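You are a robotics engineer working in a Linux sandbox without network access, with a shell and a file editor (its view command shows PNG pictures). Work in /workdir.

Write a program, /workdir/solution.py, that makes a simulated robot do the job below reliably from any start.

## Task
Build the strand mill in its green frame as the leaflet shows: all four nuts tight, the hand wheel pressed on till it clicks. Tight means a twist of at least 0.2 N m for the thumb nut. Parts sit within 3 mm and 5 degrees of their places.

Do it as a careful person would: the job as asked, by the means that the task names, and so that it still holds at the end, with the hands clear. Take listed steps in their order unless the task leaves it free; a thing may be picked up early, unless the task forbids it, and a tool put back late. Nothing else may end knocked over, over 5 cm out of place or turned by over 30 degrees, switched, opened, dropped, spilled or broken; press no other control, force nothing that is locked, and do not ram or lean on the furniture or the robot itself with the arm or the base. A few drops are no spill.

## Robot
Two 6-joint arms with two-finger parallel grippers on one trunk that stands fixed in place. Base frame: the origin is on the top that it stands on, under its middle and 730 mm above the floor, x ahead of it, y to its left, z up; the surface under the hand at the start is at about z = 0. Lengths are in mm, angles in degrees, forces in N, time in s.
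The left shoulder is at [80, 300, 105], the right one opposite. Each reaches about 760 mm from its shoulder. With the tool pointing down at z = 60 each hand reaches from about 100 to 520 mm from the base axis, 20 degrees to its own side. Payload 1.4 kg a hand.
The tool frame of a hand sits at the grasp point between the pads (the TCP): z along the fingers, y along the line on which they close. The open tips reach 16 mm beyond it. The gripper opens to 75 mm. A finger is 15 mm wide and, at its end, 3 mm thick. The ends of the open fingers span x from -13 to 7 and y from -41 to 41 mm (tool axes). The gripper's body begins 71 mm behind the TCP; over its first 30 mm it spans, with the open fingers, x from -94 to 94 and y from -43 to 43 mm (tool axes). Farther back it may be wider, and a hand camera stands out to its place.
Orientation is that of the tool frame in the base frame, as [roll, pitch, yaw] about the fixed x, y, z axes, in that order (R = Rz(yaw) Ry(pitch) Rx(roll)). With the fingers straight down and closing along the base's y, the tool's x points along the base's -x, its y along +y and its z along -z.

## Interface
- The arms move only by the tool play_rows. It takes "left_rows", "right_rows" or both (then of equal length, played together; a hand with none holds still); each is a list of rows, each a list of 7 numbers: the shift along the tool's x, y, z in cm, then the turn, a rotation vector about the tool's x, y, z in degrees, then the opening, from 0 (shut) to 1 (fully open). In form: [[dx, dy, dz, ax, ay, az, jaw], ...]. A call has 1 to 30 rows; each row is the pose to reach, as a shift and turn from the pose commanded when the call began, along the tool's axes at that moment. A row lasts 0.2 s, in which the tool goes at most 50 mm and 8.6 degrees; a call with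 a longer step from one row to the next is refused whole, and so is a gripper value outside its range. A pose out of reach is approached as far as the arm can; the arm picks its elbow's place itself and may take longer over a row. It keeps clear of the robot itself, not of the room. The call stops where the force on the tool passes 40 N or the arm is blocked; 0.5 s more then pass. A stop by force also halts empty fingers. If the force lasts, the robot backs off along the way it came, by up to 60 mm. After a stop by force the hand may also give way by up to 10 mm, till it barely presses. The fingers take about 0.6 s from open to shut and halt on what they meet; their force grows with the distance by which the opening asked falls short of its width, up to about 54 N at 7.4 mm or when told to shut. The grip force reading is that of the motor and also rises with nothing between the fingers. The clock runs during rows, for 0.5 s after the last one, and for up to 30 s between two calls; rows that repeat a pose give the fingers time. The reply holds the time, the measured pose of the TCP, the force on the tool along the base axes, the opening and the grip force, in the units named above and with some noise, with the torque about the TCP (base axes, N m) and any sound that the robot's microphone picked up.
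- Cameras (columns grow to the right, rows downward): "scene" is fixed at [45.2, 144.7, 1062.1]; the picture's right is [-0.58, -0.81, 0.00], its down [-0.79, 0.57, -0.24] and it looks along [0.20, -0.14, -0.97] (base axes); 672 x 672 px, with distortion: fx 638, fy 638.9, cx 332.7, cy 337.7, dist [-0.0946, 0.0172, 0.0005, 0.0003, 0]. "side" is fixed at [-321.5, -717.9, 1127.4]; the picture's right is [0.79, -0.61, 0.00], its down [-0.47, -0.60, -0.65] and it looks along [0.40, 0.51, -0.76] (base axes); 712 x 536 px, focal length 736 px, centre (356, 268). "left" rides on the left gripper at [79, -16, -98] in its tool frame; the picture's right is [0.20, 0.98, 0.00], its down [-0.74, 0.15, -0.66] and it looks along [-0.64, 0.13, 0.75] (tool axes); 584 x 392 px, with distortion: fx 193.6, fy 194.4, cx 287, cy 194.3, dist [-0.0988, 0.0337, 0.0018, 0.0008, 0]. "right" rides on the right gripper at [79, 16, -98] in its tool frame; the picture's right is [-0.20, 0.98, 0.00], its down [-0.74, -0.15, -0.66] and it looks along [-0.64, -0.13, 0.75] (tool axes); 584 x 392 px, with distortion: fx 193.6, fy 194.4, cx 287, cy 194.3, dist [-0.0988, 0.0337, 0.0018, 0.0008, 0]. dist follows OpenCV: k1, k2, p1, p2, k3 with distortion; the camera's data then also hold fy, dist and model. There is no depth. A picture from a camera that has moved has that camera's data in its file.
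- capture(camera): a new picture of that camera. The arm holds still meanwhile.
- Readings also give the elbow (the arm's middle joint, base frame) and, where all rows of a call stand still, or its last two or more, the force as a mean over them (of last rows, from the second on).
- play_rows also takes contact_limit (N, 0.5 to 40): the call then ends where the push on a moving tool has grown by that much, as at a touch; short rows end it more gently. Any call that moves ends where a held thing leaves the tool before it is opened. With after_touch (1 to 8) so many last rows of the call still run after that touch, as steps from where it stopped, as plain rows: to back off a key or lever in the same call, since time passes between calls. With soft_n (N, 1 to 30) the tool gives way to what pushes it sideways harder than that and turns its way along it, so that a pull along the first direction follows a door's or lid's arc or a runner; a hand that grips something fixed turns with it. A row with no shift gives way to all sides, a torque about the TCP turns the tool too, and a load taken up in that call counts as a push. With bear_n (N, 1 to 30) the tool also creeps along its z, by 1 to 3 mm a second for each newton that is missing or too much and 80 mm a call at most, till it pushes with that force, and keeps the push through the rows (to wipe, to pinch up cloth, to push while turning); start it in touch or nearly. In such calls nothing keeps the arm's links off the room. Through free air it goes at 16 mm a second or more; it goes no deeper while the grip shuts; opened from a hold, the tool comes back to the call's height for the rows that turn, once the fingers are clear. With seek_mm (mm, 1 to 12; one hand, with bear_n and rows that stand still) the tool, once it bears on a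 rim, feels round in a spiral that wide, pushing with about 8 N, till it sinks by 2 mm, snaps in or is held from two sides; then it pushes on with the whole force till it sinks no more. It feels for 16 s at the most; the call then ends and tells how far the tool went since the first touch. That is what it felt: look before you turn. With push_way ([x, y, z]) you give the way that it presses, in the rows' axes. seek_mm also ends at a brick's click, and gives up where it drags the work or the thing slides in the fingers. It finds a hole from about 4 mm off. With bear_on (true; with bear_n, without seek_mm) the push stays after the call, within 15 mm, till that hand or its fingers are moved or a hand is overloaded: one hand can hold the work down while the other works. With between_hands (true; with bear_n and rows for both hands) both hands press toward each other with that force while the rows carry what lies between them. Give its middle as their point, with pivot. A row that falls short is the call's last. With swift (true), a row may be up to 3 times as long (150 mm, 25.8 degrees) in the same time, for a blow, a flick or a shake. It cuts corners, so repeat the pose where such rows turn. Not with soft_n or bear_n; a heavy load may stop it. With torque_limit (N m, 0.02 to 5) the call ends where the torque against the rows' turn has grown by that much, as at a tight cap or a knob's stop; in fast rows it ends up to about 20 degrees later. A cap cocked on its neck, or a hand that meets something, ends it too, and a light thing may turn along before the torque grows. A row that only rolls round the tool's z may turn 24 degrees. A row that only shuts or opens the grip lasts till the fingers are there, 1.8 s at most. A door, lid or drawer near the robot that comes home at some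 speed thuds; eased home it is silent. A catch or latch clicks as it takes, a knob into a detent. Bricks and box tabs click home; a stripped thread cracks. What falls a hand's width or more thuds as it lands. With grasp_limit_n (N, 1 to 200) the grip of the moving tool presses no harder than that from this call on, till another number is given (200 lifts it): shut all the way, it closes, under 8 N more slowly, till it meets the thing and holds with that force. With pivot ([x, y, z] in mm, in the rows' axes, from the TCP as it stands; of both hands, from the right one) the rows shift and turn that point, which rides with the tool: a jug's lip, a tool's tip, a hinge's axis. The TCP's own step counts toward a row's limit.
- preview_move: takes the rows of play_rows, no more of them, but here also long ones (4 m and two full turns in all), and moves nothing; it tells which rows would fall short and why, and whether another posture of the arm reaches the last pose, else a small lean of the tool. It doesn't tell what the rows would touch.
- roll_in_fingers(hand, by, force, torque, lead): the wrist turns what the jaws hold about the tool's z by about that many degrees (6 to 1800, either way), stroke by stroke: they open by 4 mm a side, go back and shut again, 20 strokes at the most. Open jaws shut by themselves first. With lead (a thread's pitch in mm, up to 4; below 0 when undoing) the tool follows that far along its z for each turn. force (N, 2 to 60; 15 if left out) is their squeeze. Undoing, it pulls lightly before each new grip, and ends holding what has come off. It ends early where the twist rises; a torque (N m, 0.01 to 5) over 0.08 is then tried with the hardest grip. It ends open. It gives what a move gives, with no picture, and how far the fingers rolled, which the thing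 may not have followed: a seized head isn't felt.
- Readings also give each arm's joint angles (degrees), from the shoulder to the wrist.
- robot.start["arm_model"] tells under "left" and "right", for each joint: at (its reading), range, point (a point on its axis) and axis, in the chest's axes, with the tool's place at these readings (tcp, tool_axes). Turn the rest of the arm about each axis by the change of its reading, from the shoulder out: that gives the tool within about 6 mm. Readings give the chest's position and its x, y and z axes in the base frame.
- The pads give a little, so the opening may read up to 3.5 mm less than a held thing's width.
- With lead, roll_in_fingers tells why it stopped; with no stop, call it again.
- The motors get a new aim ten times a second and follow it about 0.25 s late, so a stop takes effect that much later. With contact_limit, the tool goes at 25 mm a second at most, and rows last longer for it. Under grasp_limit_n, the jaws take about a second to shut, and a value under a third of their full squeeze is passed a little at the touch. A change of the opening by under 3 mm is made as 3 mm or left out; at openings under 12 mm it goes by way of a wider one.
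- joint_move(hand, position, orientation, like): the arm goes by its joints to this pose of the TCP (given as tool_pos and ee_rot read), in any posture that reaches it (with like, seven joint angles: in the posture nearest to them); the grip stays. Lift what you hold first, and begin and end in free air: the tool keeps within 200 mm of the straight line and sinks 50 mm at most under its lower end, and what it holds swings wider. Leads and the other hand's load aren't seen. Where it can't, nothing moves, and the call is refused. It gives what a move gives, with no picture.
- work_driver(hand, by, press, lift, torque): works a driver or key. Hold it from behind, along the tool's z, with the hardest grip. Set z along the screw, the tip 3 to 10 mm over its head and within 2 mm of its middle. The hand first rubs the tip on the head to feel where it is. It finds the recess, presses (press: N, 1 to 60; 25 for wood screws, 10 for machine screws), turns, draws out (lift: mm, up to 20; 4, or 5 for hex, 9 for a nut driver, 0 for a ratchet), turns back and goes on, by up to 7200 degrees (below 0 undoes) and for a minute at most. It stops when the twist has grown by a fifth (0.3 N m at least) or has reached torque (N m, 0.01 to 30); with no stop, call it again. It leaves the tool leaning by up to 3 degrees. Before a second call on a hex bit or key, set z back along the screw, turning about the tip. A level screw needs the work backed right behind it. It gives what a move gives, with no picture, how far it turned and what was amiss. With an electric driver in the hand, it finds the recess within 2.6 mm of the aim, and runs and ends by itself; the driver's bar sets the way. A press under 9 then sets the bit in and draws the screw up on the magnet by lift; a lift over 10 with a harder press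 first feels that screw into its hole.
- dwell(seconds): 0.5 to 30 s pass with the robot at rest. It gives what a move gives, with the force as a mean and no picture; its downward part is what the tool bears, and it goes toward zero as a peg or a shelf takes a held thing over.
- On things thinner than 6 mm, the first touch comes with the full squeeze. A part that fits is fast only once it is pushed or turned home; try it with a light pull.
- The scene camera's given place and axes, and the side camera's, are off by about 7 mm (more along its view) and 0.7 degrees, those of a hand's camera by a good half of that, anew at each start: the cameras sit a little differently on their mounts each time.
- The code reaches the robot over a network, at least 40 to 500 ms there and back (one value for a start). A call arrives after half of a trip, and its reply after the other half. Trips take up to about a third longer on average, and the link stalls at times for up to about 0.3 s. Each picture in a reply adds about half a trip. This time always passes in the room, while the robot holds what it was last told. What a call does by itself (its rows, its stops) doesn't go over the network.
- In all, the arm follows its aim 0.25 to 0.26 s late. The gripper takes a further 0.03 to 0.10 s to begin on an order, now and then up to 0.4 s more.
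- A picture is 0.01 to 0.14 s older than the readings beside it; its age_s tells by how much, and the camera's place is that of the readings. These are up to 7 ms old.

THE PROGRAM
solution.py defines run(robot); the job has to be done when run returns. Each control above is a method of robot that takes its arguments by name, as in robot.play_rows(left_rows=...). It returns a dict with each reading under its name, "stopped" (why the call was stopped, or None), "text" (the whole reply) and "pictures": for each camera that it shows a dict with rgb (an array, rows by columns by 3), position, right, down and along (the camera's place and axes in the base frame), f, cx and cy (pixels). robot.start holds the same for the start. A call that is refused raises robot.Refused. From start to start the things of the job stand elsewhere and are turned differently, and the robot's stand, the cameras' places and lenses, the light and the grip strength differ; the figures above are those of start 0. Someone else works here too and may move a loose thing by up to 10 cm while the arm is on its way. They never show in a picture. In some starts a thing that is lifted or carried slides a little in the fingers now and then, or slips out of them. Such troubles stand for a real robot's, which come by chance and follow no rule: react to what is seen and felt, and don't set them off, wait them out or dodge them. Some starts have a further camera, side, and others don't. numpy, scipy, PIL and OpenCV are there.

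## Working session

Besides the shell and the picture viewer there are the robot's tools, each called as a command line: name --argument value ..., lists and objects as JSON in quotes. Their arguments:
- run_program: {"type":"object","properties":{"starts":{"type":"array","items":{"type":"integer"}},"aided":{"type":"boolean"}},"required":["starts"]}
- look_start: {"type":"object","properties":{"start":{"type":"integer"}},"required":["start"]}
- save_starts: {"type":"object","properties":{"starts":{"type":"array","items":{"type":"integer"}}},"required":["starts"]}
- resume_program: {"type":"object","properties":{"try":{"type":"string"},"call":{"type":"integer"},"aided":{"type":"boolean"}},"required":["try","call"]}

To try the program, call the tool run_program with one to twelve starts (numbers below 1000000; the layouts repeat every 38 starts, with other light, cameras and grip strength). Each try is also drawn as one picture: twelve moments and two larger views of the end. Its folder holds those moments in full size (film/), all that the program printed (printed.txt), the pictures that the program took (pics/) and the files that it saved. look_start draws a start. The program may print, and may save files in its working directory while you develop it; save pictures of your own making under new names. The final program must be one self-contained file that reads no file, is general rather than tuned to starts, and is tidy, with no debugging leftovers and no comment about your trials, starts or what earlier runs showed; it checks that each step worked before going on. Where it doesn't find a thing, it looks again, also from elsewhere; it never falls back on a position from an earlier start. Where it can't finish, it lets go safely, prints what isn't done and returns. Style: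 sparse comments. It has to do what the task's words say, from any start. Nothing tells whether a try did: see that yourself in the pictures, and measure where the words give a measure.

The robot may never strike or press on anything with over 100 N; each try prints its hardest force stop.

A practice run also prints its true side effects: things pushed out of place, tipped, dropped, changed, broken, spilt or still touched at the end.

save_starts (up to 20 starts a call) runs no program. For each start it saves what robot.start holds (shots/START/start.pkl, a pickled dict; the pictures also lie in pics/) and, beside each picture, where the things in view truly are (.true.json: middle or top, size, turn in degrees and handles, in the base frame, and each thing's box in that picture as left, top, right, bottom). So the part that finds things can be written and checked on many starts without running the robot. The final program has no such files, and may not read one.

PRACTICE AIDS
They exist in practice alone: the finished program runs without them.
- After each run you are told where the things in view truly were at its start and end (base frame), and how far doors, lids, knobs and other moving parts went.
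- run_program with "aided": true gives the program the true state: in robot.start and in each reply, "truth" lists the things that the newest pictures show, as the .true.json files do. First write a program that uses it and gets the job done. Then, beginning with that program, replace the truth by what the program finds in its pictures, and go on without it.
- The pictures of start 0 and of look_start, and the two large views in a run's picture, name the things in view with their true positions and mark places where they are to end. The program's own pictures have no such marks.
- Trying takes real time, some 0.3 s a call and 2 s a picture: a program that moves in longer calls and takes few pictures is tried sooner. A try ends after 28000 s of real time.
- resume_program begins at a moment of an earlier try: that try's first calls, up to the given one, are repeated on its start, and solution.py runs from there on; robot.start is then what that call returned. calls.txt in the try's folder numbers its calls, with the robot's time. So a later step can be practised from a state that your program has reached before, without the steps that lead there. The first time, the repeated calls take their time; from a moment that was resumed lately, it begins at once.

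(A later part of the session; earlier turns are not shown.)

```bash
cd /workdir/dev; wc -l *.py; cat geo.py see.py parts.py
```

```text
   180 arm.py
    87 ba2.py
   289 bench.py
    17 build.py
    87 chain.py
    48 dbg.py
    34 f1.py
    30 f2.py
   146 find.py
   126 geo.py
   110 harness.py
   247 job.py
     2 lib.py
    13 mont.py
    42 p1.py
    19 p2.py
    99 parts.py
   177 plan.py
    77 room.py
   257 see.py
     9 show.py
     5 x1.py
    13 x2.py
  2114 total
import itertools
from functools import cached_property

import cv2
import numpy as np
from scipy.sparse.csgraph import dijkstra
from scipy.spatial import ConvexHull
from scipy.spatial.transform import Rotation

# ---------------------------------------------------------------- poses (mm, degrees)

EX, EY, EZ = np.eye(3)
DOWN = np.diag([-1.0, 1.0, -1.0])
inv = np.linalg.inv
norm = np.linalg.norm


def rot(v):
    return Rotation.from_rotvec(v, degrees=True).as_matrix()


def rotvec(R):
    return Rotation.from_matrix(R[..., :3, :3]).as_rotvec(degrees=True)


def pose(p=(0, 0, 0), R=None):
    T = np.eye(4)
    T[:3, 3] = p
    if R is not None:
        T[:3, :3] = R
    return T


def flat(x, y, z=0.0, yaw=0.0):
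    return pose((x, y, z), rot(EZ * yaw))


def twist(x):
    T = np.tile(np.eye(4), x.shape[:-1] + (1, 1))
    T[..., :3, :3], T[..., :3, 3] = rot(x[..., 3:]), x[..., :3]
    return T


def untwist(T):
    return np.concatenate([T[..., :3, 3], rotvec(T)], -1)


def carry(T, p):
    return np.asarray(p) @ T[..., :3, :3].swapaxes(-1, -2) + (T[:3, 3] if T.ndim == 2 else T[..., None, :3, 3])


def shifted(T, d):
    return pose(d) @ T


def heading(T):
    return np.degrees(np.arctan2(T[1, 0], T[0, 0]))


def unit(v):
    return v / np.maximum(norm(v, axis=-1, keepdims=True), 1e-9)


def ramp(x, a, b):
    return np.clip((x - a) / (b - a), 0, 1)


# ---------------------------------------------------------------- shapes

class Solid:
    """A convex solid, less any convex cuts."""

    def __init__(self, points, paint, bevel=0.0, cuts=()):
        self.points = np.asarray(points, float)
        self.paint, self.bevel, self.cuts = paint, bevel, cuts
        hull = ConvexHull(self.points)
        planes = np.unique(hull.equations.round(6), axis=0)
        self.normals, self.offsets = planes[:, :3], -planes[:, 3]
        self.middle = (self.points.min(0) + self.points.max(0)) / 2
        self.radius = norm(self.points - self.middle, axis=1).max()
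        edges = []
        for i, around in enumerate(hull.neighbors):
            for k, j in enumerate(around):
                n, m = hull.equations[i, :3], hull.equations[j, :3]
                if j > i and n @ m < 0.99999:
                    edges.append([*self.points[np.delete(hull.simplices[i], k)], n, m])
        self.edges = np.array(edges)

    def span(self, eye, rays):
        slope = rays @ self.normals.T
        slope[np.abs(slope) < 1e-9] = 1e-9
        t = (self.offsets - self.normals @ eye) / slope
        near, far = np.where(slope < 0, t, -1e9), np.where(slope > 0, t, 1e9)
        return near.max(1), far.min(1), self.normals[near.argmax(1)], self.normals[far.argmin(1)]

    def hit(self, eye, rays):
        near, far, normal, _ = self.span(eye, rays)
        spans = [cut.span(eye, rays) for cut in self.cuts]
        for enter, leave, _, wall in spans * min(2, len(spans)):
            inside = (enter <= near + 1e-4) & (leave > near)
            near, normal = np.where(inside, leave, near), np.where(inside[:, None], -wall, normal)
        return np.where((near < far - 1e-3) & (near > 0), near, np.inf), normal


def prism(outline, lo, hi, paint=None, axis=2, **more):
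    points = np.array([[a, b, c] for a, b in outline for c in (lo, hi)])
    return Solid(points[:, ([2, 0, 1], [0, 2, 1], [0, 1, 2])[axis]], paint, **more)


def box(xs, ys, zs, paint=None, **more):
    return prism([(x, y) for x in xs for y in ys], *zs, paint, **more)


def ring(a, b, r, sides=24, phase=0.0):
    angles = np.radians(phase + np.arange(sides) * 360 / sides)
    return np.c_[a + r * np.cos(angles), b + r * np.sin(angles)]


def pm(x):
    return -x, x


def wire(solids, spacing):
    """Points along the edges of solids."""
    points = np.vstack([np.linspace(a, b, int(norm(b - a) / spacing) + 2) for s in solids for a, b, _, _ in s.edges])
    return points[np.unique(np.round(points / spacing * 2), axis=0, return_index=True)[1]]

# ---------------------------------------------------------------- pictures

PAINTS = ("green", "brass", "black", "steel", "red", "blue", "brown", "wood", "finger")


def likeness(rgb):
    """How much each colour (scaled so that the table is 1) looks like each paint."""
    logs = np.log(rgb + 0.04)
    u, v = logs[..., 0] - logs[..., 1], logs[..., 2] - logs[..., 1]
    light, strength, hue = rgb.mean(-1), np.hypot(u, v), np.degrees(np.arctan2(-v, u))

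    def tint(middle, width, faint, full):
        return ramp(strength, faint, full) * ramp(np.abs((hue - middle + 180) % 360 - 180), width + 5, width - 5)

    grey = ramp(np.hypot(u, v - 0.03), 0.3, 0.15)
    dark = grey * ramp(light, 0.62, 0.42)
    return np.stack([tint(160, 38, 0.11, 0.22), tint(80, 20, 0.25, 0.5), dark, grey * ramp(light, 0.15, 0.3),
                     tint(8, 18, 0.3, 0.55), tint(-120, 28, 0.18, 0.35), tint(40, 14, 0.15, 0.28),
                     tint(59, 16, 0.13, 0.24), dark], -1)


class Shot:
    """A picture with its lens; self.T is the camera's pose as far as it is known."""

    def __init__(self, picture):
        axes = np.column_stack([picture[k] for k in ("right", "down", "along")])
        u, _, vt = np.linalg.svd(axes)
        self.T = pose(picture["position"], u @ vt)
        self.focal = np.array([picture["f"], picture.get("fy", picture["f"])])
        self.centre = np.array([picture["cx"], picture["cy"]]) - 0.5
        self.dist = np.array(picture.get("dist", np.zeros(5)), float)
        rgb = np.asarray(picture["rgb"], np.float32)
        self.size = np.array(rgb.shape[1::-1])
        some = rgb[::4, ::4].reshape(-1, 3) + 1
        pale = some[some.min(1) > 0.7 * some.max(1)]
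        pale = pale[pale[:, 1] >= 0.55 * np.percentile(pale[:, 1], 90)]
        self.rgb = rgb / np.median(pale, axis=0)
        self.hidden = np.zeros(rgb.shape[:2], bool)

    @cached_property
    def masks(self):
        return dict(zip(PAINTS, likeness(cv2.GaussianBlur(self.rgb, (0, 0), 0.6)).astype(np.float32).transpose(2, 0, 1)))

    def pixels(self, p):
        """Pixels of points given in the camera's axes."""
        xy = p[..., :2] / np.maximum(p[..., 2:], 1e-3)
        xy = xy * np.minimum(1, 2.2 / np.maximum(norm(xy, axis=-1, keepdims=True), 1e-9))
        x, y = xy[..., 0], xy[..., 1]
        k1, k2, p1, p2, k3 = self.dist
        r = x * x + y * y
        bent = np.stack([x * k + 2 * p1 * x * y + p2 * (r + 2 * x * x),
                         y * k + p1 * (r + 2 * y * y) + 2 * p2 * x * y], -1)
        return bent * self.focal + self.centre

    def project(self, p):
        return self.pixels(carry(inv(self.T), p))

    def rays(self, uv):
        """Unit rays, in the camera's axes, through pixels."""
        uv = np.asarray(uv, float)
        ray = np.concatenate([(uv - self.centre) / self.focal, np.ones_like(uv[..., :1])], -1)
        for _ in range(12):
            ray[..., :2] += 0.8 * (uv - self.pixels(ray)) / self.focal
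        return unit(ray)

    def on_plane(self, uv, z):
        ray = self.rays(uv) @ self.T[:3, :3].T
        return self.T[:3, 3] + ray * (z - self.T[2, 3]) / np.minimum(ray[..., 2:], -1e-3)

    def shows(self, uv, margin=3):
        return ((uv >= margin) & (uv <= self.size - 1 - margin)).all(-1)

    def colours(self, uv, image=None):
        uv = np.asarray(uv, np.float32)
        image = self.rgb if image is None else image
        if not uv.size:
            return np.zeros(uv.shape[:-1] + image.shape[2:])
        grid = uv.reshape(len(uv), -1, 2)
        out = cv2.remap(image, grid[..., 0], grid[..., 1], cv2.INTER_CUBIC, borderMode=cv2.BORDER_REPLICATE)
        return np.maximum(out, 0).reshape(uv.shape[:-1] + image.shape[2:])


def cast(scene, rays):
    """Depth, normal, paint and item that unit rays meet in a scene of (solids, pose in the camera)."""
    depth, normal = np.full(len(rays), np.inf), np.zeros((len(rays), 3))
    paint, item = np.full(len(rays), -1), np.full(len(rays), -1)
    for i, (solids, T) in enumerate(scene):
        eye, local = inv(T)[:3, 3], rays @ T[:3, :3]
        for solid in solids:
            to = solid.middle - eye
            near = np.flatnonzero(to @ to - (local @ to) ** 2 < solid.radius ** 2)
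            if len(near):
                t, n = solid.hit(eye, local[near])
                closer = t < depth[near]
                k = near[closer]
                depth[k], normal[k] = t[closer], n[closer] @ T[:3, :3].T
                paint[k], item[k] = PAINTS.index(solid.paint), i
    return depth, normal, paint, item


class Outline:
    """Points along the edges of one item of a scene that a shot should show."""

    def __init__(self, shot, scene, index, spacing=2.5):
        solids, T = scene[index]
        eye = inv(T)[:3, 3]
        parts = [(s, s.bevel, 1) for s in solids] + [(c, 0.0, -1) for s in solids for c in s.cuts]
        a, b, n, m = np.concatenate([s.edges for s, _, _ in parts]).transpose(1, 0, 2)
        bevel, sign, source = np.concatenate([[(r, g, i)] * len(s.edges) for i, (s, r, g) in enumerate(parts)]).T
        facing_n, facing_m = ((eye - a) * n).sum(1) > 0, ((eye - a) * m).sum(1) > 0
        rim, sharp = facing_n != facing_m, (n * m).sum(1) < 0.8
        wanted = np.where(sign > 0, rim | sharp & facing_n, sharp)
        length = norm(b - a, axis=1) * shot.focal[0] / np.maximum(norm((a + b) / 2 - eye, axis=1), 30)
        count = np.ceil(length / spacing).astype(int) * wanted
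        e = np.repeat(np.arange(len(a)), count)
        share = (np.arange(len(e)) - (np.cumsum(count) - count)[e] + 0.5) / count[e]
        p, along = a[e] + (b - a)[e] * share[:, None], unit(b - a)[e]
        seen = shot.shows(shot.pixels(carry(T, p))) & (carry(T, p)[:, 2] > 12)
        e, p, along = e[seen], p[seen], along[seen]
        across = unit(np.cross(along, p - eye))
        across *= np.where((across * (n + m)[e]).sum(1) < 0, -1, 1)[:, None]
        far = norm(p - eye, axis=1)
        pixel = (far / shot.focal[0])[:, None]
        rays = np.concatenate([unit(carry(T, p + across * d)) for d in (-0.01, 0.01, -2 * pixel, 2 * pixel)])
        depth, normal, paint, item = (x.reshape(4, len(p), *x.shape[1:]) for x in cast(scene, rays))
        depth = np.minimum(depth, 1e4)
        real = (np.abs(depth[:2].min(0) - far) < 0.3) & (
            (np.abs(depth[0] - depth[1]) > 1) | ((normal[0] * normal[1]).sum(1) < 0.8) | (paint[0] != paint[1]))
        real &= (paint[0] == paint[2]) & (paint[1] == paint[3])
        inset = bevel[e] * rim[e] * sharp[e] * (np.abs((across * n[e]).sum(1)) + np.abs((across * m[e]).sum(1)) - 1)
        self.points = (p - across * np.maximum(inset, 0)[:, None])[real]
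        self.along, self.across, self.paints = along[real], across[real], paint[:2, real].T
        self.weight = np.minimum(1, length[e] / count[e] / spacing * 1.3)[real]
        self.edge, self.share, self.source = e[real], share[seen][real], source[e][real].astype(int)
        self.rim = (np.abs(depth[0] - depth[1]) > 1)[real]

    def match(self, shot, T, reach):
        """Looks across each point, so many pixels either way, for the edge in the picture."""
        uv = shot.pixels(carry(T, self.points))
        tangent = unit(shot.pixels(carry(T, self.points + 0.05 * self.along)) - uv)
        normal = tangent[:, ::-1] * (1, -1)
        normal *= np.sign(((shot.pixels(carry(T, self.points + 0.05 * self.across)) - uv) * normal).sum(1))[:, None]
        steps = np.arange(-2 * reach - 4, 2 * reach + 5) / 2
        line = uv[:, None] + steps[:, None] * normal[:, None]
        strip = sum(shot.colours(line + k * tangent[:, None]) for k in (-0.8, 0, 0.8)) / 3
        light = strip ** 2.2
        slope = norm(light[:, 4:-2] - light[:, 2:-4], axis=2)
        like = likeness(strip)
        rows = np.arange(len(uv))
        sides = []
        for side, part in enumerate((np.s_[:-8], np.s_[8:])):
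            own, other = self.paints[:, side], self.paints[:, 1 - side]
            sides.append(np.where((own >= 0)[:, None], like[rows, part, own], 1 - 0.7 * like[rows, part, other]))
        left, mid, right = slope[:, :-2], slope[:, 1:-1], slope[:, 2:]
        contrast = norm(strip[:, 5:-3] - strip[:, 3:-5], axis=2) / (0.25 + strip[:, 4:-4].mean(2))
        score = ((mid >= left) & (mid > right)) * np.sqrt(contrast) * sides[0] * sides[1]
        score *= np.exp(-(steps[4:-4] / reach) ** 2) * shot.shows(line[:, 4:-4])
        k = score.argmax(1)
        left, mid, right = left[rows, k], mid[rows, k], right[rows, k]
        offset = steps[4:-4][k] + np.clip(0.25 * (left - right) / np.minimum(left - 2 * mid + right, -1e-6), -0.25, 0.25)
        self.found, self.normal = uv + offset[:, None] * normal, normal
        self.trust = ramp(contrast[rows, k], 0.04, 0.25) * (sides[0] * sides[1])[rows, k] * (score[rows, k] > 0)
        self.trust *= self.weight * np.where(self.paints[:, 0] == self.paints[:, 1], 0.3, 1)

    def miss(self, shot, T):
        return ((shot.pixels(carry(T, self.points)) - self.found) * self.normal).sum(1)

    def slopes(self, shot, T):
        """How the misses change with a twist of the item."""
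        p = carry(T, self.points)
        uv = shot.pixels(p)
        grad = np.stack([((shot.pixels(p + 0.01 * d) - uv) * self.normal).sum(1) / 0.01 for d in T[:3, :3].T], 1)
        return np.c_[grad, np.radians(np.cross(self.points, grad))]


def adjoint(T):
    """Maps a twist in T's axes to the axes that T is given in."""
    R = T[:3, :3]
    return np.block([[R, np.radians(np.cross(T[:3, 3], R.T).T)], [np.zeros((3, 3)), R]])


def spread(mm, degrees):
    return np.diag(np.r_[np.ones(3) * mm, np.ones(3) * degrees])


class Fit:
    """Lays one item of a scene onto the edges of a shot; doubt's columns are the twists that it may take."""

    def __init__(self, shot, scene, index, doubt, reaches=(4, 2, 2), mean=None):
        scene = list(scene)
        solids, T = scene[index]
        mean = T if mean is None else mean
        z = np.linalg.lstsq(doubt, untwist(inv(mean) @ T), rcond=None)[0]
        self.info, self.score, self.count = np.zeros((6, 6)), 0.0, 0.0
        for reach in reaches:
            scene[index] = solids, T
            self.outline = edge = Outline(shot, scene, index, max(2.5, reach / 2) if len(solids) > 8 else 1.5)
            if len(edge.points) < 8:
                break
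            edge.match(shot, T, reach)
            for scale in np.array([1, 0.6, 0.35, 0.25]) * reach:
                miss, J = edge.miss(shot, T), edge.slopes(shot, T)
                weight = edge.trust / (1 + (miss / scale) ** 2) ** 2 / (0.3 * reach) ** 2
                self.info = J.T @ (J * weight[:, None])
                z -= np.linalg.solve(doubt.T @ self.info @ doubt + np.eye(len(z)), doubt.T @ J.T @ (weight * miss) + z)
                T = mean @ twist(doubt @ z)
            self.count = (edge.trust * np.exp(-(edge.miss(shot, T) / 0.7) ** 2)).sum()
            self.score = self.count / (edge.weight * np.where(edge.paints[:, 0] == edge.paints[:, 1], 0.1, 1)).sum()
        self.T, self.surprise = T, norm(z)


def outline_of(shot, solid, T):
    """A solid's silhouette as a polygon in eighths of a pixel."""
    p = carry(T, solid.points)
    if p[:, 2].max() < 10:
        return None
    if solid.radius > 0.12 * p[:, 2].min():
        p = carry(T, np.linspace(solid.edges[:, 0], solid.edges[:, 1], 5).reshape(-1, 3))
    return cv2.convexHull((shot.pixels(p[p[:, 2] > 5]) * 8).astype(np.int32))


def silhouette(shot, scene, grow=0):
    mask = np.zeros(shot.hidden.shape, np.uint8)
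    for solids, T in scene:
        for polygon in (outline_of(shot, solid, T) for solid in solids):
            if polygon is not None:
                cv2.fillConvexPoly(mask, polygon, 1, shift=3)
    return cv2.dilate(mask, np.ones((2 * grow + 1,) * 2, np.uint8)) > 0


def cover(shot, solids, T, reach):
    """Turns a pose about the lens till the solids cover their paints best; gives the gain, the share met and the pose."""
    drawn = [(s, outline_of(shot, s, T)) for s in sorted(solids, key=lambda s: carry(T, s.middle)[2] - s.middle[2], reverse=True)]
    if any(polygon is None for _, polygon in drawn):
        return 0.0, 0.0, T
    corners = np.vstack([polygon for _, polygon in drawn])[:, 0] // 8
    lo, hi = np.maximum(corners.min(0) - 5, 0), np.minimum(corners.max(0) + 6, shot.size)
    if (hi - lo).min() < 8:
        return 0.0, 0.0, T
    labels = np.zeros((hi - lo)[::-1], np.uint8)
    for solid, polygon in drawn:
        cv2.fillConvexPoly(labels, (polygon - lo * 8).astype(np.int32), PAINTS.index(solid.paint) + 1, shift=3)
    around = cv2.dilate(labels, np.ones((9, 9), np.uint8)) > cv2.dilate(labels, np.ones((3, 3), np.uint8)) * 16
    start, stop = np.maximum(lo - reach, 0), np.minimum(hi + reach, shot.size)
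    window = np.s_[start[1]:stop[1], start[0]:stop[0]]
    gain, area = 0.0, 1
    for paint in {s.paint for s in solids} - {"steel"}:
        inside = labels == PAINTS.index(paint) + 1
        mask, seen = shot.masks[paint][window], ~shot.hidden[window]
        gain += cv2.matchTemplate((2 * mask - 1) * seen, inside.astype(np.float32), cv2.TM_CCORR)
        gain -= cv2.matchTemplate(mask * seen, around.astype(np.float32), cv2.TM_CCORR) / 2
        area += inside.sum()
    _, best, _, at = cv2.minMaxLoc(gain)
    old, new = shot.rays([(lo + hi) / 2, (lo + hi) / 2 + start + at - lo])
    return best, best / area, pose(R=rot(np.degrees(np.cross(old, new)))) @ T

# ---------------------------------------------------------------- the kit, in the mill's axes:
# x from the guide's pocket toward the towers, y along the rollers (the wheel is at -y), z up

TOWER_Y, STUD_X, SLOT_Z, POST_Z, STUD_Z, POCKET_X = 45.0, 26.0, 45.3, 128.3, 147.2, -58.0
SHAFT_END = -78.5
TIP, PAD = 16.0, 6.0


def frame_shape():
    solids = [box((-74.8, 49.8), pm(79.8), (0.6, 11.2), "green", bevel=1.5),
              box((-68, -48), pm(27), (11.2, 31.9), "green", bevel=1.5, cuts=[box((-61.6, -54.4), pm(20.6), (11.2, 31.9))])]
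    for s in (-1, 1):
        ys = s * 39, s * 51
        solids.append(box(pm(37), ys, (11.2, SLOT_Z), "green", bevel=1.5))
        for t in (-1, 1):
            solids += [box((t * 10.3, t * 37), ys, (SLOT_Z, POST_Z), "green", bevel=1.5),
                       prism(ring(t * STUD_X, s * TOWER_Y, 2.9, 16), POST_Z, STUD_Z, "steel"),
                       prism(ring(t * 50.5 - 12.5, s * 68, 6.7, 6), 11.2, 15.9, "steel")]
    return solids


def block_shape(height, paint, grooves):
    cuts = [box((s * 9.9, s * 14.4), pm(6.42), pm(height / 2)) for s in (-1, 1)]
    cuts += [prism([(x, s * (height / 2 + z)) for x, z in ring(0, 0, 5.5, 20) if z < 1e-6], *pm(9.35), axis=1)
             for s in grooves]
    return [box(pm(14.4), pm(9.35), pm(height / 2), paint, bevel=0.4, cuts=cuts)]


def roller_shape(paint, end):
    return [prism(ring(0, 0, 15, 32), -34, 34, paint, axis=1, bevel=0.5),
            prism(ring(0, 0, 5), end, 56.5, "steel", axis=1, bevel=0.8)]


def bore(x, y, r, lo, hi, axis=2):
    return prism(ring(x, y, r, 16), lo, hi, axis=axis)


FRAME = frame_shape()
CRADLE = [box(pm(55), pm(60), (0, 6), "wood")] + [
    box(pm(52), (s * 42, s * 50), (6, 26), "wood", cuts=[box((x - 6, x + 6), (s * 42, s * 50), (20, 26)) for x in pm(32)])
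    for s in (-1, 1)]
RACK = [box(pm(29), pm(52), (0, 4.6), "wood")] + [box((s * 12, s * 18), pm(50), (4.6, 14), "wood") for s in (-1, 1)]
STAND = [box(pm(16), pm(36), (0, 19.8), "wood", bevel=1)]


def turns(axis, count):
    return np.array([pose(R=rot(axis * 360 * k / count)) for k in range(count)])


def product(a, b):
    return (a[:, None] @ b).reshape(-1, 4, 4)


class Kind:
    """A sort of part: its shape, the turns that leave it the same, how it can lie and how it can be pinched."""

    def __init__(self, name, solids, same, rests, pinches, mass=0.0):
        self.name, self.solids, self.same, self.mass = name, solids, same, mass
        self.paint = solids[0].paint
        self.corners = np.vstack([s.points for s in solids])
        self.rests = [pose(EZ * -(self.corners @ rot(v).T)[:, 2].min(), rot(v)) for v in rests]
        grasps, widths, costs = [], [], []
        for axis, width, spot, cost in pinches:
            along = EY if axis[2] else EZ
            start = np.column_stack([np.cross(axis, along), axis, along])
            for angle in np.arange(0, 360, 7.5):
                R = rot(axis * angle) @ start
                grasps.append(pose(np.array(spot) - (TIP - PAD) * R[:, 2], R))
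                widths.append(width)
                costs.append(cost)
        self.grasps, self.widths, self.costs = np.array(grasps), np.array(widths), np.array(costs)


def block_pinches(height, ends):
    return [(EY, 18.8, (0, 0, s * (height / 2 - depth)), 0.0) for s in ends for depth in (4, 7)] + [
        (EY, 18.8, (0, 0, 0), 0.5), (EX, 29, (0, 0, 0), 6.0), (EZ, height, (0, 0, 0), 6.0)]


HALF_X, HALF_Y, HALF_Z = (turns(axis, 2) for axis in np.eye(3))
UPRIGHT, OVER, ON_X, ON_Y = (0, 0, 0), (0, 180, 0), (0, 90, 0), (90, 0, 0)
BRASS = Kind("brass block", block_shape(26, "brass", (1,)), HALF_Z, (UPRIGHT, OVER, ON_X, ON_Y),
             block_pinches(26, (1, -1)), 0.09)
SPACER = Kind("spacer block", block_shape(31, "black", (1, -1)), product(HALF_Z, HALF_Y), (UPRIGHT, ON_X, ON_Y),
              block_pinches(31, (1,)))
STEEL = Kind("steel roller", roller_shape("steel", SHAFT_END), turns(EY, 36), (UPRIGHT,),
             [(s * EX, 30, (0, y, 0), abs(y) / 10) for s in (1, -1) for y in (0, -10, 10)], 0.4)
RED = Kind("red roller", roller_shape("red", -56.5), product(turns(EY, 36), HALF_Z), (UPRIGHT,),
           [(EX, 30, (0, y, 0), abs(y) / 10) for y in (0, -10, 10)], 0.12)
BAR = Kind("clamp bar", [box(pm(38), pm(9), pm(4), "steel", bevel=0.5, cuts=[bore(x, 0, 3.9, -4, 4) for x in pm(STUD_X)])],
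           product(HALF_Z, HALF_Y), (UPRIGHT, ON_Y), [(EY, 18, (0, 0, 3), 0.0), (EZ, 8, (0, 0, 0), 6.0)], 0.08)
NUT = Kind("thumb nut", [prism(ring(0, 0, 13, 12, 15), -8, 8, "black", cuts=[bore(0, 0, 3.3, -8, 8)])],
           product(turns(EZ, 12), HALF_Y), (UPRIGHT, ON_Y), [(EY, 25.1, (0, 0, 2), 0.0), (EZ, 16, (0, 0, 0), 6.0)])
WHEEL = Kind("hand wheel", [prism(ring(0, 0, 26.7, 40), -7, 7, "brown", bevel=1),
                            prism(ring(0, 0, 9.5), -25, -7, "brown", cuts=[bore(0, 0, 5, -25, -7)])],
             turns(EZ, 36), (UPRIGHT, OVER), [(EY, 54, (0, 0, 0), 0.0)])
GUIDE = Kind("strand guide", [box(pm(3), pm(20), pm(41), "blue", bevel=0.5,
                                  cuts=[bore(y, 30, 2.25, -3, 3, axis=0) for y in (-12, 0, 12)])],
             HALF_Z, (ON_X,), [(EY, 40, (0, 0, z), 0.0) for z in (32, 20)] + [(EX, 6, (0, 0, 30), 1.0)])
```

```bash
cd /workdir/dev; cat arm.py bench.py
```

```text
# ---------------------------------------------------------------- one arm

class Trouble(Exception):
    """A step did not go as it should."""


class Arm:
    """Moves an arm in the mill's axes, and learns from its pictures how the hand differs from its readings."""

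    # Doubt in: the foot, the hand on its flange, what is left over nearby; per joint offset, sag, gain and play.
    DOUBT = np.array([(16, 16, 6, 0.8, 0.8, 1.5), (1.5, 1.5, 1.5, 0.4, 0.4, 0.7), (0.5, 0.5, 0.5, 0.15, 0.15, 0.15),
                      (1, 2, 2, 2, 2, 2), (0, 0.25, 0.3, 0.4, 1.5, 0), (0.2, 1, 0.4, 0.4, 1, 0.2),
                      (0.04, 0.02, 0.02, 0.02, 0.04, 0.02)], float).ravel()
    USUAL = np.array([0, 10, 0, -30, 0, 0.0])

    def __init__(self, robot, name):
        self.robot, self.name, self.side = robot, name, 1 if name == "left" else -1
        x, y, _ = np.add(robot.start["arm_model"][name]["point"][0], robot.start["chest position"])
        self.base = self.origin = flat(x, y)
        self.x, self.P = np.zeros(42), np.diag(self.DOUBT ** 2)
        self.x[[36, 40]] = -0.07
        self.q, self.play, self.trim = None, np.zeros(6), np.zeros(6)
        self.part = self.grip = self.width = None
        self.parked = np.array([62.0 * self.side, -35, 0, -14, 0, 0])
        self.note(robot.start)
        self.aim, self.jaw = self.read, self.gap
        shot = Shot(robot.start["pictures"][name])
        self.lens = self.listed_lens = inv(self.read) @ shot.T
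        self.find_fingers(shot)

    def find_fingers(self, shot):
        T = inv(self.lens)
        scene = [(placed(FINGERS[-1][:3], pose(-EY * self.gap / 2)) + placed(FINGERS[1][:3], pose(EY * self.gap / 2)), T),
                 ([box((-94, 4), pm(60), (-101, -60), "finger")], T)]
        fit = Fit(shot, scene, 0, adjoint(self.listed_lens) @ spread(4, 0.4), (16, 10, 6, 4, 3, 2, 2), inv(self.listed_lens))
        print(self.name, 'fingers %.2f' % fit.score, inv(fit.T)[:3, 3] - self.listed_lens[:3, 3])  #D
        if fit.score > 0.3:
            self.lens = inv(fit.T)

    def note(self, reply):
        self.reply, self.gap = reply, reply[self.name + "_finger_gap"]
        self.force = np.array(reply.get(self.name + "_mean force", reply[self.name + "_ft_force"]), float)
        turned = Rotation.from_euler("xyz", reply[self.name + "_ee_rot"], degrees=True).as_matrix()
        self.moved_to(pose(reply[self.name + "_tool_pos"], turned))

    def moved_to(self, read):
        q = joints(inv(self.base) @ read)
        if self.q is not None:
            step = q - self.q
            self.play = np.clip(self.play + np.sign(step) * np.maximum(np.abs(step) - 0.06, 0) / 0.08, -1, 1)
            keep = np.ones(42)
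            keep[12:18] = np.exp(-norm(step) / 25)
            self.x *= keep
            self.P = self.P * np.outer(keep, keep) + np.diag((1 - keep ** 2) * self.DOUBT ** 2)
        self.read, self.q = read, q

    def bend(self, q, x):
        """What to add to read joint angles."""
        offset, sag, gain, play = np.moveaxis(x[..., 18:].reshape(*x.shape[:-1], 4, 6), -2, 0)
        torque = gravity(q, self.part.kind.mass if self.part else 0) - (0, 8, 5.5, 0.3, 0, 0)
        return offset + sag * torque + gain * np.radians(q - self.USUAL) + play * self.play

    def tool_for(self, x):
        return self.origin @ twist(x[..., :6]) @ chain(self.q + self.bend(self.q, x))[..., 6, :, :] @ twist(
            x[..., 6:12] + x[..., 12:18])

    @property
    def tool(self):
        return self.tool_for(self.x)

    @property
    def foot(self):
        return self.origin @ twist(self.x[:6])

    def solve(self, tools, rough=False):
        """The readings at which the hand would truly be in these poses."""
        true = joints(inv(self.foot) @ tools @ inv(twist(self.x[6:12] + self.x[12:18])))
        if rough:
            return true - self.x[18:24] - self.x[30:36] * np.radians(true - self.USUAL)
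        return true - self.bend(true - self.bend(true, self.x), self.x)

    def body(self, parked=False):
        links = self.foot @ chain(self.parked if parked else joints(inv(self.foot) @ self.tool))
        return [(LIMBS[k], links[k]) for k in range(5)] + hand_scene(links[6], self.gap) + [(WRIST, links[6])]

    def run(self, qs, jaws=None, **options):
        """Plays one row for each set of joint angles."""
        jaws = np.full(len(qs), self.jaw) if jaws is None else jaws
        poses = self.base @ chain(np.clip(qs, LOWEST - (0, 20, 10, 0, 0, 0) + 0.3, HIGHEST - 0.3))[:, 6]
        for k in range(0, len(poses), 30):
            steps = untwist(inv(self.aim) @ poses[k:k + 30]) * (0.1, 0.1, 0.1, 1, 1, 1)
            rows = np.c_[steps, np.clip(np.array(jaws[k:k + 30]) / 75, 0, 1)]
            self.note(self.robot.play_rows(**{self.name + "_rows": rows.tolist()}, **options))
            self.aim, self.jaw = poses[k:k + 30][-1], jaws[k:k + 30][-1]
            if self.reply["stopped"]:
                self.aim, self.trim = self.read, np.zeros(6)
                if "torque_limit" not in options and "contact_limit" not in options:
                    raise Trouble(f"the {self.name} arm was stopped: {self.reply['stopped']}")
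                return self.reply["stopped"]

    def follow(self, qs, pace=42, **options):
        """Goes along a line of joint angles at so many mm a row, and more gently near its ends."""
        qs = np.vstack([joints(inv(self.base) @ self.aim), qs])
        qs = np.vstack([np.linspace(a, b, int(np.abs(b - a).max()) + 2)[1:] for a, b in zip(qs, qs[1:])])
        tools = chain(np.vstack([joints(inv(self.base) @ self.aim), qs]))[:, 6]
        steps = untwist(inv(tools[:-1]) @ tools[1:])
        length, angle = norm(steps[:, :3], axis=1), norm(steps[:, 3:], axis=1)
        gone = np.cumsum(length + angle)
        speed = np.minimum(pace, 6 + 0.7 * np.minimum(gone, gone[-1] - gone))
        clock = np.r_[0, np.cumsum(np.maximum(length / speed, angle / np.minimum(8, speed / 2)) + 1e-6)]
        ticks = np.linspace(0, clock[-1], int(clock[-1]) + 2)[1:]
        qs = np.vstack([joints(inv(self.base) @ self.aim), qs])
        rows = np.column_stack([np.interp(ticks, clock, column) for column in qs.T])
        return self.run(np.vstack([rows, rows[-1]]), **options)

    def slide(self, goal, pace=20, **options):
        """Moves the hand straight to a pose."""
        start = self.tool
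        step = untwist(inv(start) @ goal)
        shares = np.linspace(0, 1, int(norm(step) / 8) + 2)[1:, None]
        return self.follow(self.solve(start @ twist(step * shares)) + self.trim, pace, **options)

    def reach(self, goal, within=1.0, tries=4, pace=20):
        """Slides to a pose and makes up for what the joints lack."""
        for k in range(tries):
            self.slide(goal, pace)
            miss = untwist(inv(goal) @ self.tool)
            if max(norm(miss[:3]), norm(miss[3:]) * 0.7) < within or k == tries - 1:
                return miss
            self.trim = np.clip(self.trim + 0.7 * (self.solve(goal) - self.q), -3, 3)

    def set_jaw(self, gap, rows=2, **options):
        return self.run(np.tile(joints(inv(self.base) @ self.aim), (rows, 1)), np.full(rows, float(gap)), **options)

    def may_reach(self, tool):
        """Asks the robot whether its own body is in the way of a pose."""
        q = self.solve(tool)
        poses = self.base @ chain(np.array([(self.q[0], -10, 20, -25, 0, 0), (q[0], -10, 40, -35, 0, q[5]), q]))[:, 6]
        rows = np.c_[untwist(inv(self.aim) @ poses) * (0.1, 0.1, 0.1, 1, 1, 1), np.full(3, self.jaw / 75)]
        return "row 3" not in self.robot.preview_move(**{self.name + "_rows": rows.tolist()})["text"]

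    def holds(self):
        return self.part is not None and self.gap > self.width - 4.5

    def look(self):
        shot = Shot(self.robot.capture(camera=self.name)["pictures"][self.name])
        self.moved_to(shot.T @ inv(self.listed_lens))
        shot.T = self.tool @ self.lens
        return shot

    def in_view(self, held=True):
        """What of the hand, and in it, the camera sees."""
        T = inv(self.lens)
        return hand_scene(T, self.gap) + ([(self.part.kind.solids, T @ self.grip)] if self.part and held else [])

    def sight(self, shot, solids, T, others, reaches, free=np.zeros((6, 1)), start=None, least=0.3):
        """Fits a thing, free to have the given twists, and learns from it; the fit gets the thing's pose."""
        def seen(x, at):
            return inv(self.tool_for(x) @ self.lens) @ at

        expected = seen(self.x, T)
        H = untwist(inv(expected) @ seen(self.x + 0.01 * np.eye(42), T)).T / 0.01
        noise = spread(0.25, 0.08) ** 2
        S = H @ self.P @ H.T + free @ free.T + noise
        fit = Fit(shot, [(solids, expected if start is None else start)] + list(others), 0,
                  np.linalg.cholesky(S), reaches, expected)
        fit.place, fit.good = shot.T @ fit.T, fit.score > least and fit.count > 12 and fit.surprise < 9
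        if fit.good:
            pull, x = np.zeros(6), self.x
            for _ in range(3):
                fit.place = T @ twist(free @ free.T @ pull)
                pull += np.linalg.solve(S, untwist(inv(seen(x, fit.place)) @ fit.T) - noise @ pull)
                x = self.x + self.P @ H.T @ pull
            info = fit.info * min(1, 80 / fit.count)
            gain = self.P @ H.T
            self.x, self.P = x, self.P - gain @ info @ inv(np.eye(6) + S @ info) @ gain.T
            self.P = (self.P + self.P.T) / 2
            shot.T = self.tool @ self.lens
        return fit

# ---------------------------------------------------------------- what is where

KIT = {BRASS: 4, SPACER: 2, NUT: 4, WHEEL: 1, STEEL: 1, RED: 1, BAR: 2, GUIDE: 1}
SWINGS = 62, 100, 20


class Part:
    def __init__(self, kind, T, holder=None, merit=0.0):
        self.kind, self.T, self.holder, self.merit = kind, T, holder, merit
        self.state, self.seen_by = "loose", None


def lean(heading_, forward):
    return rot(EZ * heading_) @ rot(-EY * forward) @ DOWN


def posture_cost(q):
    room = leeway(q)
    return np.where(room > 3.5, (np.maximum(14 - room, 0) / 4) ** 2, np.inf)


class Bench:
    """The arms, what stands on the table, and ways round it."""

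    def __init__(self, robot):
        self.robot = robot
        self.arms = [Arm(robot, name) for name in ("left", "right")]
        self.parts, self.holders, self.shots, self.fallen, self.mirages = [], {}, [], set(), []
        self.leaflet = self.overhead = None
        self.margin = 25.0
        self.random = np.random.default_rng(0)

    def robot_items(self, but=None, parked=False):
        centre = np.mean([arm.foot @ inv(arm.base) for arm in self.arms], 0)
        items = [(MAST, flat(*centre[:2, 3], 0, heading(centre)))]
        items += [(FOOT, flat(*arm.foot[:2, 3], 0, heading(arm.foot))) for arm in self.arms]
        return items + [item for arm in self.arms if arm is not but for item in arm.body(parked)]

    def things(self, but=()):
        items = [(holder.solids, T) for holder, T in self.holders.items()]
        return items + [(p.kind.solids, p.T) for p in self.parts if p.state != "held" and p not in but]

    def room(self, arm, but=(), now=False):
        """What an arm has to keep clear of: now, or with the other arm parked."""
        items = [(solids, T, self.margin) for solids, T in [(FRAME, np.eye(4))] + self.things(but)]
        items += [(solids, T, 3.0 + self.margin) for solids, T in self.robot_items(arm, parked=not now)]
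        wall = ([box((90, 300), pm(330), (0, 270))], np.eye(4), 0.0)
        return Room(items + [wall if self.leaflet is None else (LEAFLET, self.leaflet, 8.0 + self.margin)], 2.5 * self.margin)

    def around(self, shot, but=(), frame=True):
        """The things that may hide others in a shot."""
        view = inv(shot.T)
        return [(solids, view @ T) for solids, T in [(FRAME, np.eye(4))] * frame + self.things(but)]

    def hide(self, shot, arm=None):
        view = inv(shot.T)
        shot.hidden |= silhouette(shot, [(solids, view @ T) for solids, T in self.robot_items(arm)], 3)
        if arm:
            body = [box((-94, 8), pm(75), (-130, -55), "finger")]
            shot.hidden |= silhouette(shot, arm.in_view() + [(body, inv(arm.lens))], 2)
        return shot

    def in_reach(self, p):
        near = min(norm(p[:2] - arm.foot[:2, 3]) for arm in self.arms)
        at = carry(self.arms[0].base @ inv(self.arms[0].foot), p)
        return near < 680 and at[0] > -20 and norm(p[:2]) < 540

    # ------------------------------------------------------------ getting about

    def travel(self, arm, goal, jaw=None):
        """Takes the hand, and what it holds, round everything to a pose."""
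        jaw = arm.jaw if jaw is None else jaw
        gap, held = max(arm.gap, jaw), arm.part and (arm.part.kind.solids, arm.grip)
        room, foot = self.room(arm, now=True), arm.foot
        ends = np.array([arm.tool, goal])
        slack = room.clearance(arm, ends, gap, held, fine=False)
        nodes = list(joints(inv(foot) @ ends))
        for T, q in zip(ends, nodes[:2]):
            nodes += [joints(inv(foot) @ shifted(T, EZ * dz)) for dz in (20, 45, 80)]
            nodes += [joints(inv(foot) @ T @ pose(-EZ * dz)) for dz in (30, 70)]
            nodes += [q - (0, back, 0, 0, 0, 0) for back in (10, 20, 35)]
            nodes += [(q[0], -25, 0, -15, 0, roll) for roll in (0, q[5])]

        def line(a, b):
            return np.linspace(a, b, int(np.abs((b - a) * (2, 2, 1.5, 1, 1, 0.6)).max() / 3.5) + 2)

        def free(a, b, wide):
            tools = foot @ chain(line(a, b))[:, 6]
            away = np.array([norm(untwist(inv(T) @ tools), axis=1) for T in ends])
            need = np.minimum(wide, (slack[:, None] - 1.5 + 0.14 * away).min(0))
            return (room.clearance(arm, tools, gap, held, False, need) >= need).all()

        for wide in (16, 16, 10, 6):
            nodes = nodes[:2] + [np.array(q, float) for q in nodes[2:] if leeway(np.array(q)) > 6]
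            cost = norm((np.array(nodes)[:, None] - np.array(nodes)) * (1.5, 1.5, 1.2, 0.8, 0.8, 0.6), axis=2) + 4
            known = set()
            while True:
                before = dijkstra(cost, indices=1, return_predecessors=True)[1]
                if before[0] < 0:
                    break
                path = [0]
                while path[-1] != 1:
                    path.append(before[path[-1]])
                for a, b in zip(path, path[1:]):
                    if (a, b) not in known and not free(nodes[a], nodes[b], wide):
                        cost[a, b] = cost[b, a] = 0
                        break
                    known.add((a, b))
                else:
                    qs = np.vstack([line(nodes[a], nodes[b])[1:] for a, b in zip(path, path[1:])])
                    arm.jaw = jaw
                    arm.trim *= bool(arm.part)
                    return arm.follow(arm.solve(foot @ chain(qs)[:, 6]) + arm.trim)
            nodes += list(np.array(nodes)[self.random.integers(2, size=24)]
                          + self.random.normal((0, -15, 0, 0, 0, 0), (12, 15, 15, 15, 15, 25), (24, 6)))
        raise Trouble(f"no free way for the {arm.name} arm")

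    def park(self, arm):
        if np.abs(arm.q - arm.parked).max() > 10:
            self.travel(arm, arm.foot @ chain(arm.parked)[6])

    def use(self, arm):
        for other in self.arms:
            if other is not arm:
                self.park(other)

    def viewpoints(self, arm, point, distance, clear=14):
        """Poses, best first and each with its cost, from which the hand's camera sees a point well."""
        bearing = np.degrees(np.arctan2(*(point - arm.foot[:3, 3])[1::-1]))
        ray = unit(np.array([-0.36, 0.1 * arm.side, 1]))
        tools, costs = [], []
        for swing, forward, share in itertools.product(range(-100, 101, 20), range(-10, 51, 10), (0.85, 1, 1.25, 1.6, 2.1)):
            R = lean(bearing + swing, forward)
            tools.append(pose(point - R @ (arm.lens[:3, 3] + ray * distance * share), R))
            costs.append((swing / 50) ** 2 + ((forward - 10) / 16) ** 2 + (np.log(share) / 0.2) ** 2)
        tools = np.array(tools)
        costs = np.array(costs) + posture_cost(arm.solve(tools, rough=True))
        room = self.room(arm)
        held = arm.part and (arm.part.kind.solids, arm.grip)
        for k in np.argsort(costs)[:np.isfinite(costs).sum()]:
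            eye = carry(tools[k], arm.lens[:3, 3])
            screened = norm(point[:2]) > 40 and hull(FRAME).distance(np.linspace(eye, point, 50), 12) < 10
            if not screened and room.clearance(arm, tools[k], 75, held, False, clear)[0] >= clear:
                yield costs[k], tools[k]

    def look_at(self, arm, point, distance, skip=0):
        for _, T in itertools.islice(self.viewpoints(arm, point, distance), skip, None):
            self.use(arm)
            self.travel(arm, T, None if arm.part else 75)
            return self.hide(arm.look(), arm)

    # ------------------------------------------------------------ looking round

    def sight_frame(self, arm, shot):
        """Sets the arm's calibration by the frame, if a shot shows enough of it."""
        others = arm.in_view() + self.around(shot, frame=False)
        before = arm.tool  #D
        fit = arm.sight(shot, FRAME, np.eye(4), others, (5, 3, 2, 2), least=0.4) if self.margin < 10 else None
        if fit is None or not fit.good:
            start = cover(shot, FRAME, inv(shot.T), 45 if self.margin > 10 else 15)[2]
            fit = arm.sight(shot, FRAME, np.eye(4), others, (20, 14, 9, 6, 4, 3, 2, 2), start=start, least=0.4)
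        print('  frame %s %.2f n%.0f s%.1f' % (arm.name, fit.score, fit.count, fit.surprise), fit.good, self.robot.n, untwist(inv(before) @ arm.tool))  #D
        NOTE('frame', shot, fit)  #D
        return fit.good

    def from_above(self, swing):
        """A picture of the scene camera, with the folded arms swung so far outward."""
        for arm in self.arms:
            if abs(arm.q[0] - swing * arm.side) > 5:
                arm.follow([(swing * arm.side, *arm.parked[1:])])
        shot = Shot(self.robot.capture(camera="scene")["pictures"]["scene"])
        if self.overhead is not None:
            shot.T = self.overhead
        return self.hide(shot)

    def find_mill(self):
        """Lifts the arms out of the way and finds the frame in the scene camera."""
        for arm in self.arms:
            back = min(range(0, 60, 5), key=lambda d: abs(chain(arm.q - (0, d, 0, 0, 0, 0))[6, 2, 3] - 340))
            high = arm.q - (0, back, 0, 0, 0, 0)
            arm.follow([high, (high[0], *arm.parked[1:]), arm.parked])
        for swing in SWINGS:
            shot = self.from_above(swing)
            points = blobs(shot, "green", 30, 12, 90, lambda p: self.in_reach(p) and abs(p[1]) < 450)
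            fit = best_fit(shot, FRAME, np.eye(4), points[:6], range(-90, 91, 10), 50, loose=3)
            if fit and fit.score > 0.35:
                for arm in self.arms:
                    arm.origin = inv(fit.place) @ arm.base
                shot.T = self.overhead = inv(fit.T)
                return shot
        raise Trouble("the green frame is not to be seen")

    def spot_leaflet(self):
        T, merit = find_leaflet(self.shots)
        print('leaflet', T[:2, 3], heading(T), merit)  #D
        if merit > 0.55:
            self.leaflet = T

    def spot_things(self, shot):
        """Adds the holders and loose parts in a shot that are not known yet."""
        view, hidden = inv(shot.T), shot.hidden.copy()

        def plain(p):
            far = norm(shot.T[:3, 3] - p)
            return self.in_reach(p) and shot.T[2, 3] - p[2] > 0.42 * far and far < 2.4 * shot.focal[0]

        if self.leaflet is not None:
            shot.hidden |= silhouette(shot, [(LEAFLET, view @ self.leaflet)], 2)
        shot.hidden |= silhouette(shot, self.around(shot), 2)
        for holder in HOLDERS:
            fit = holder not in self.holders and find_holder(shot, holder, plain)
            if fit and fit.score > 0.3 and fit.share > 0.3:
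                self.holders[holder] = fit.place
                self.parts += [Part(kind, fit.place @ T, holder) for kind, T in holder.parts]
                shot.hidden |= silhouette(shot, [(holder.full, fit.T)], 3)
                print('holder', holder.paint, fit.place[:2, 3], heading(fit.place), '%.2f %.2f' % (fit.score, fit.share))  #D
        for paint, z, least, most, kinds in SORTS:
            fallen = bool(self.fallen & set(kinds))
            for point in blobs(shot, paint, z, least, most, plain) if set(kinds) & set(self.missing()) or paint == "brass" else ():
                taken = [p.T[:2, 3] for p in self.parts if p.state == "loose"] + self.mirages
                if all(norm(p - point[:2]) > 26 for p in taken):
                    for fit in identify(shot, kinds, point, fallen, self.around(shot))[:1]:
                        if fit.score > (0.2 if paint == "brass" else 0.45 if fallen else 0.6) and fit.share > 0.12:
                            self.parts.append(Part(fit.kind, fit.place, merit=fit.score))
                            print('part', fit.kind.name, fit.place[:3, 3], round(heading(fit.place)), fit.place[2, 2], '%.2f' % fit.score)  #D
        shot.hidden = hidden

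    def in_plain_view(self, shot, part):
        points = carry(inv(shot.T) @ part.T, part.kind.corners[::max(1, len(part.kind.corners) // 12)] * 0.8)
        uv = shot.pixels(points)
        if points[:, 2].min() < 30 or norm(points[0]) > 2 * shot.focal[0] or not shot.shows(uv, 10).all():
            return False
        screens = self.around(shot, [part]) + [(LEAFLET, inv(shot.T) @ self.leaflet)] * (self.leaflet is not None)
        column, row = uv.astype(int).T
        return ((cast(screens, unit(points))[0] > norm(points, axis=1)) & ~shot.hidden[row, column]).mean() > 0.85

    def review(self, shot):
        """Brings the loose parts that a shot shows up to date."""
        for part in list(self.parts):
            if part.state == "loose" and not part.holder and part.kind.paint != "steel" and self.in_plain_view(shot, part):
                rest = pose(EZ * part.T[2, 3], part.T[:3, :3])
                _, share, T = next(guesses(shot, part.kind.solids, rest, part.T[:3, 3], [0], 14, np.zeros(3)))
                if share > 0.12:
                    part.T = T
                else:
                    self.parts.remove(part)
                    say('gone', part.kind.name, part.T[:3, 3], '%.2f' % share, self.robot.n)  #D
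        self.spot_things(shot)

    def missing(self):
        return [h for h in HOLDERS if h not in self.holders] + [
            kind for kind, count in KIT.items() if sum(p.kind is kind for p in self.parts) < count]

    def sweep(self, enough):
        """Looks over the table with the hands' cameras."""
        for reach, bearings in ((270, (0, 40, -40, 80, -85)), (450, (0, 30, -30, 60, -60)), (150, (20, -30, 70, -80))):
            for arm, bearing in itertools.product(self.arms, bearings):
                if enough():
                    return
                shot = self.look_at(arm, carry(arm.foot @ flat(0, 0, 0, bearing * arm.side), (reach, 0, 0)), 270)
                if shot:
                    self.review(shot)

    def search(self, enough):
        for swing in SWINGS:
            if not enough():
                if swing == SWINGS[0]:
                    self.use(None)
                self.review(self.from_above(swing))
        self.sweep(enough)

    def survey(self):
        self.shots = [self.find_mill()]
        self.spot_leaflet()
        self.spot_things(self.shots[0])
        for margin, distance, skips in ((25, 300, (0,)), (6, 250, (0, 6, 14))):
            self.margin = margin
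            for arm in self.arms:
                for skip in skips:
                    shot = self.look_at(arm, np.array([0, 0, 60.0]), distance, skip)
                    if shot and self.sight_frame(arm, shot) and margin < 10:
                        self.shots.append(shot)
        self.margin = 0.0
        self.spot_leaflet()
        for shot in self.shots:
            if self.missing():
                self.spot_things(shot)
        self.search(lambda: not self.missing())
```

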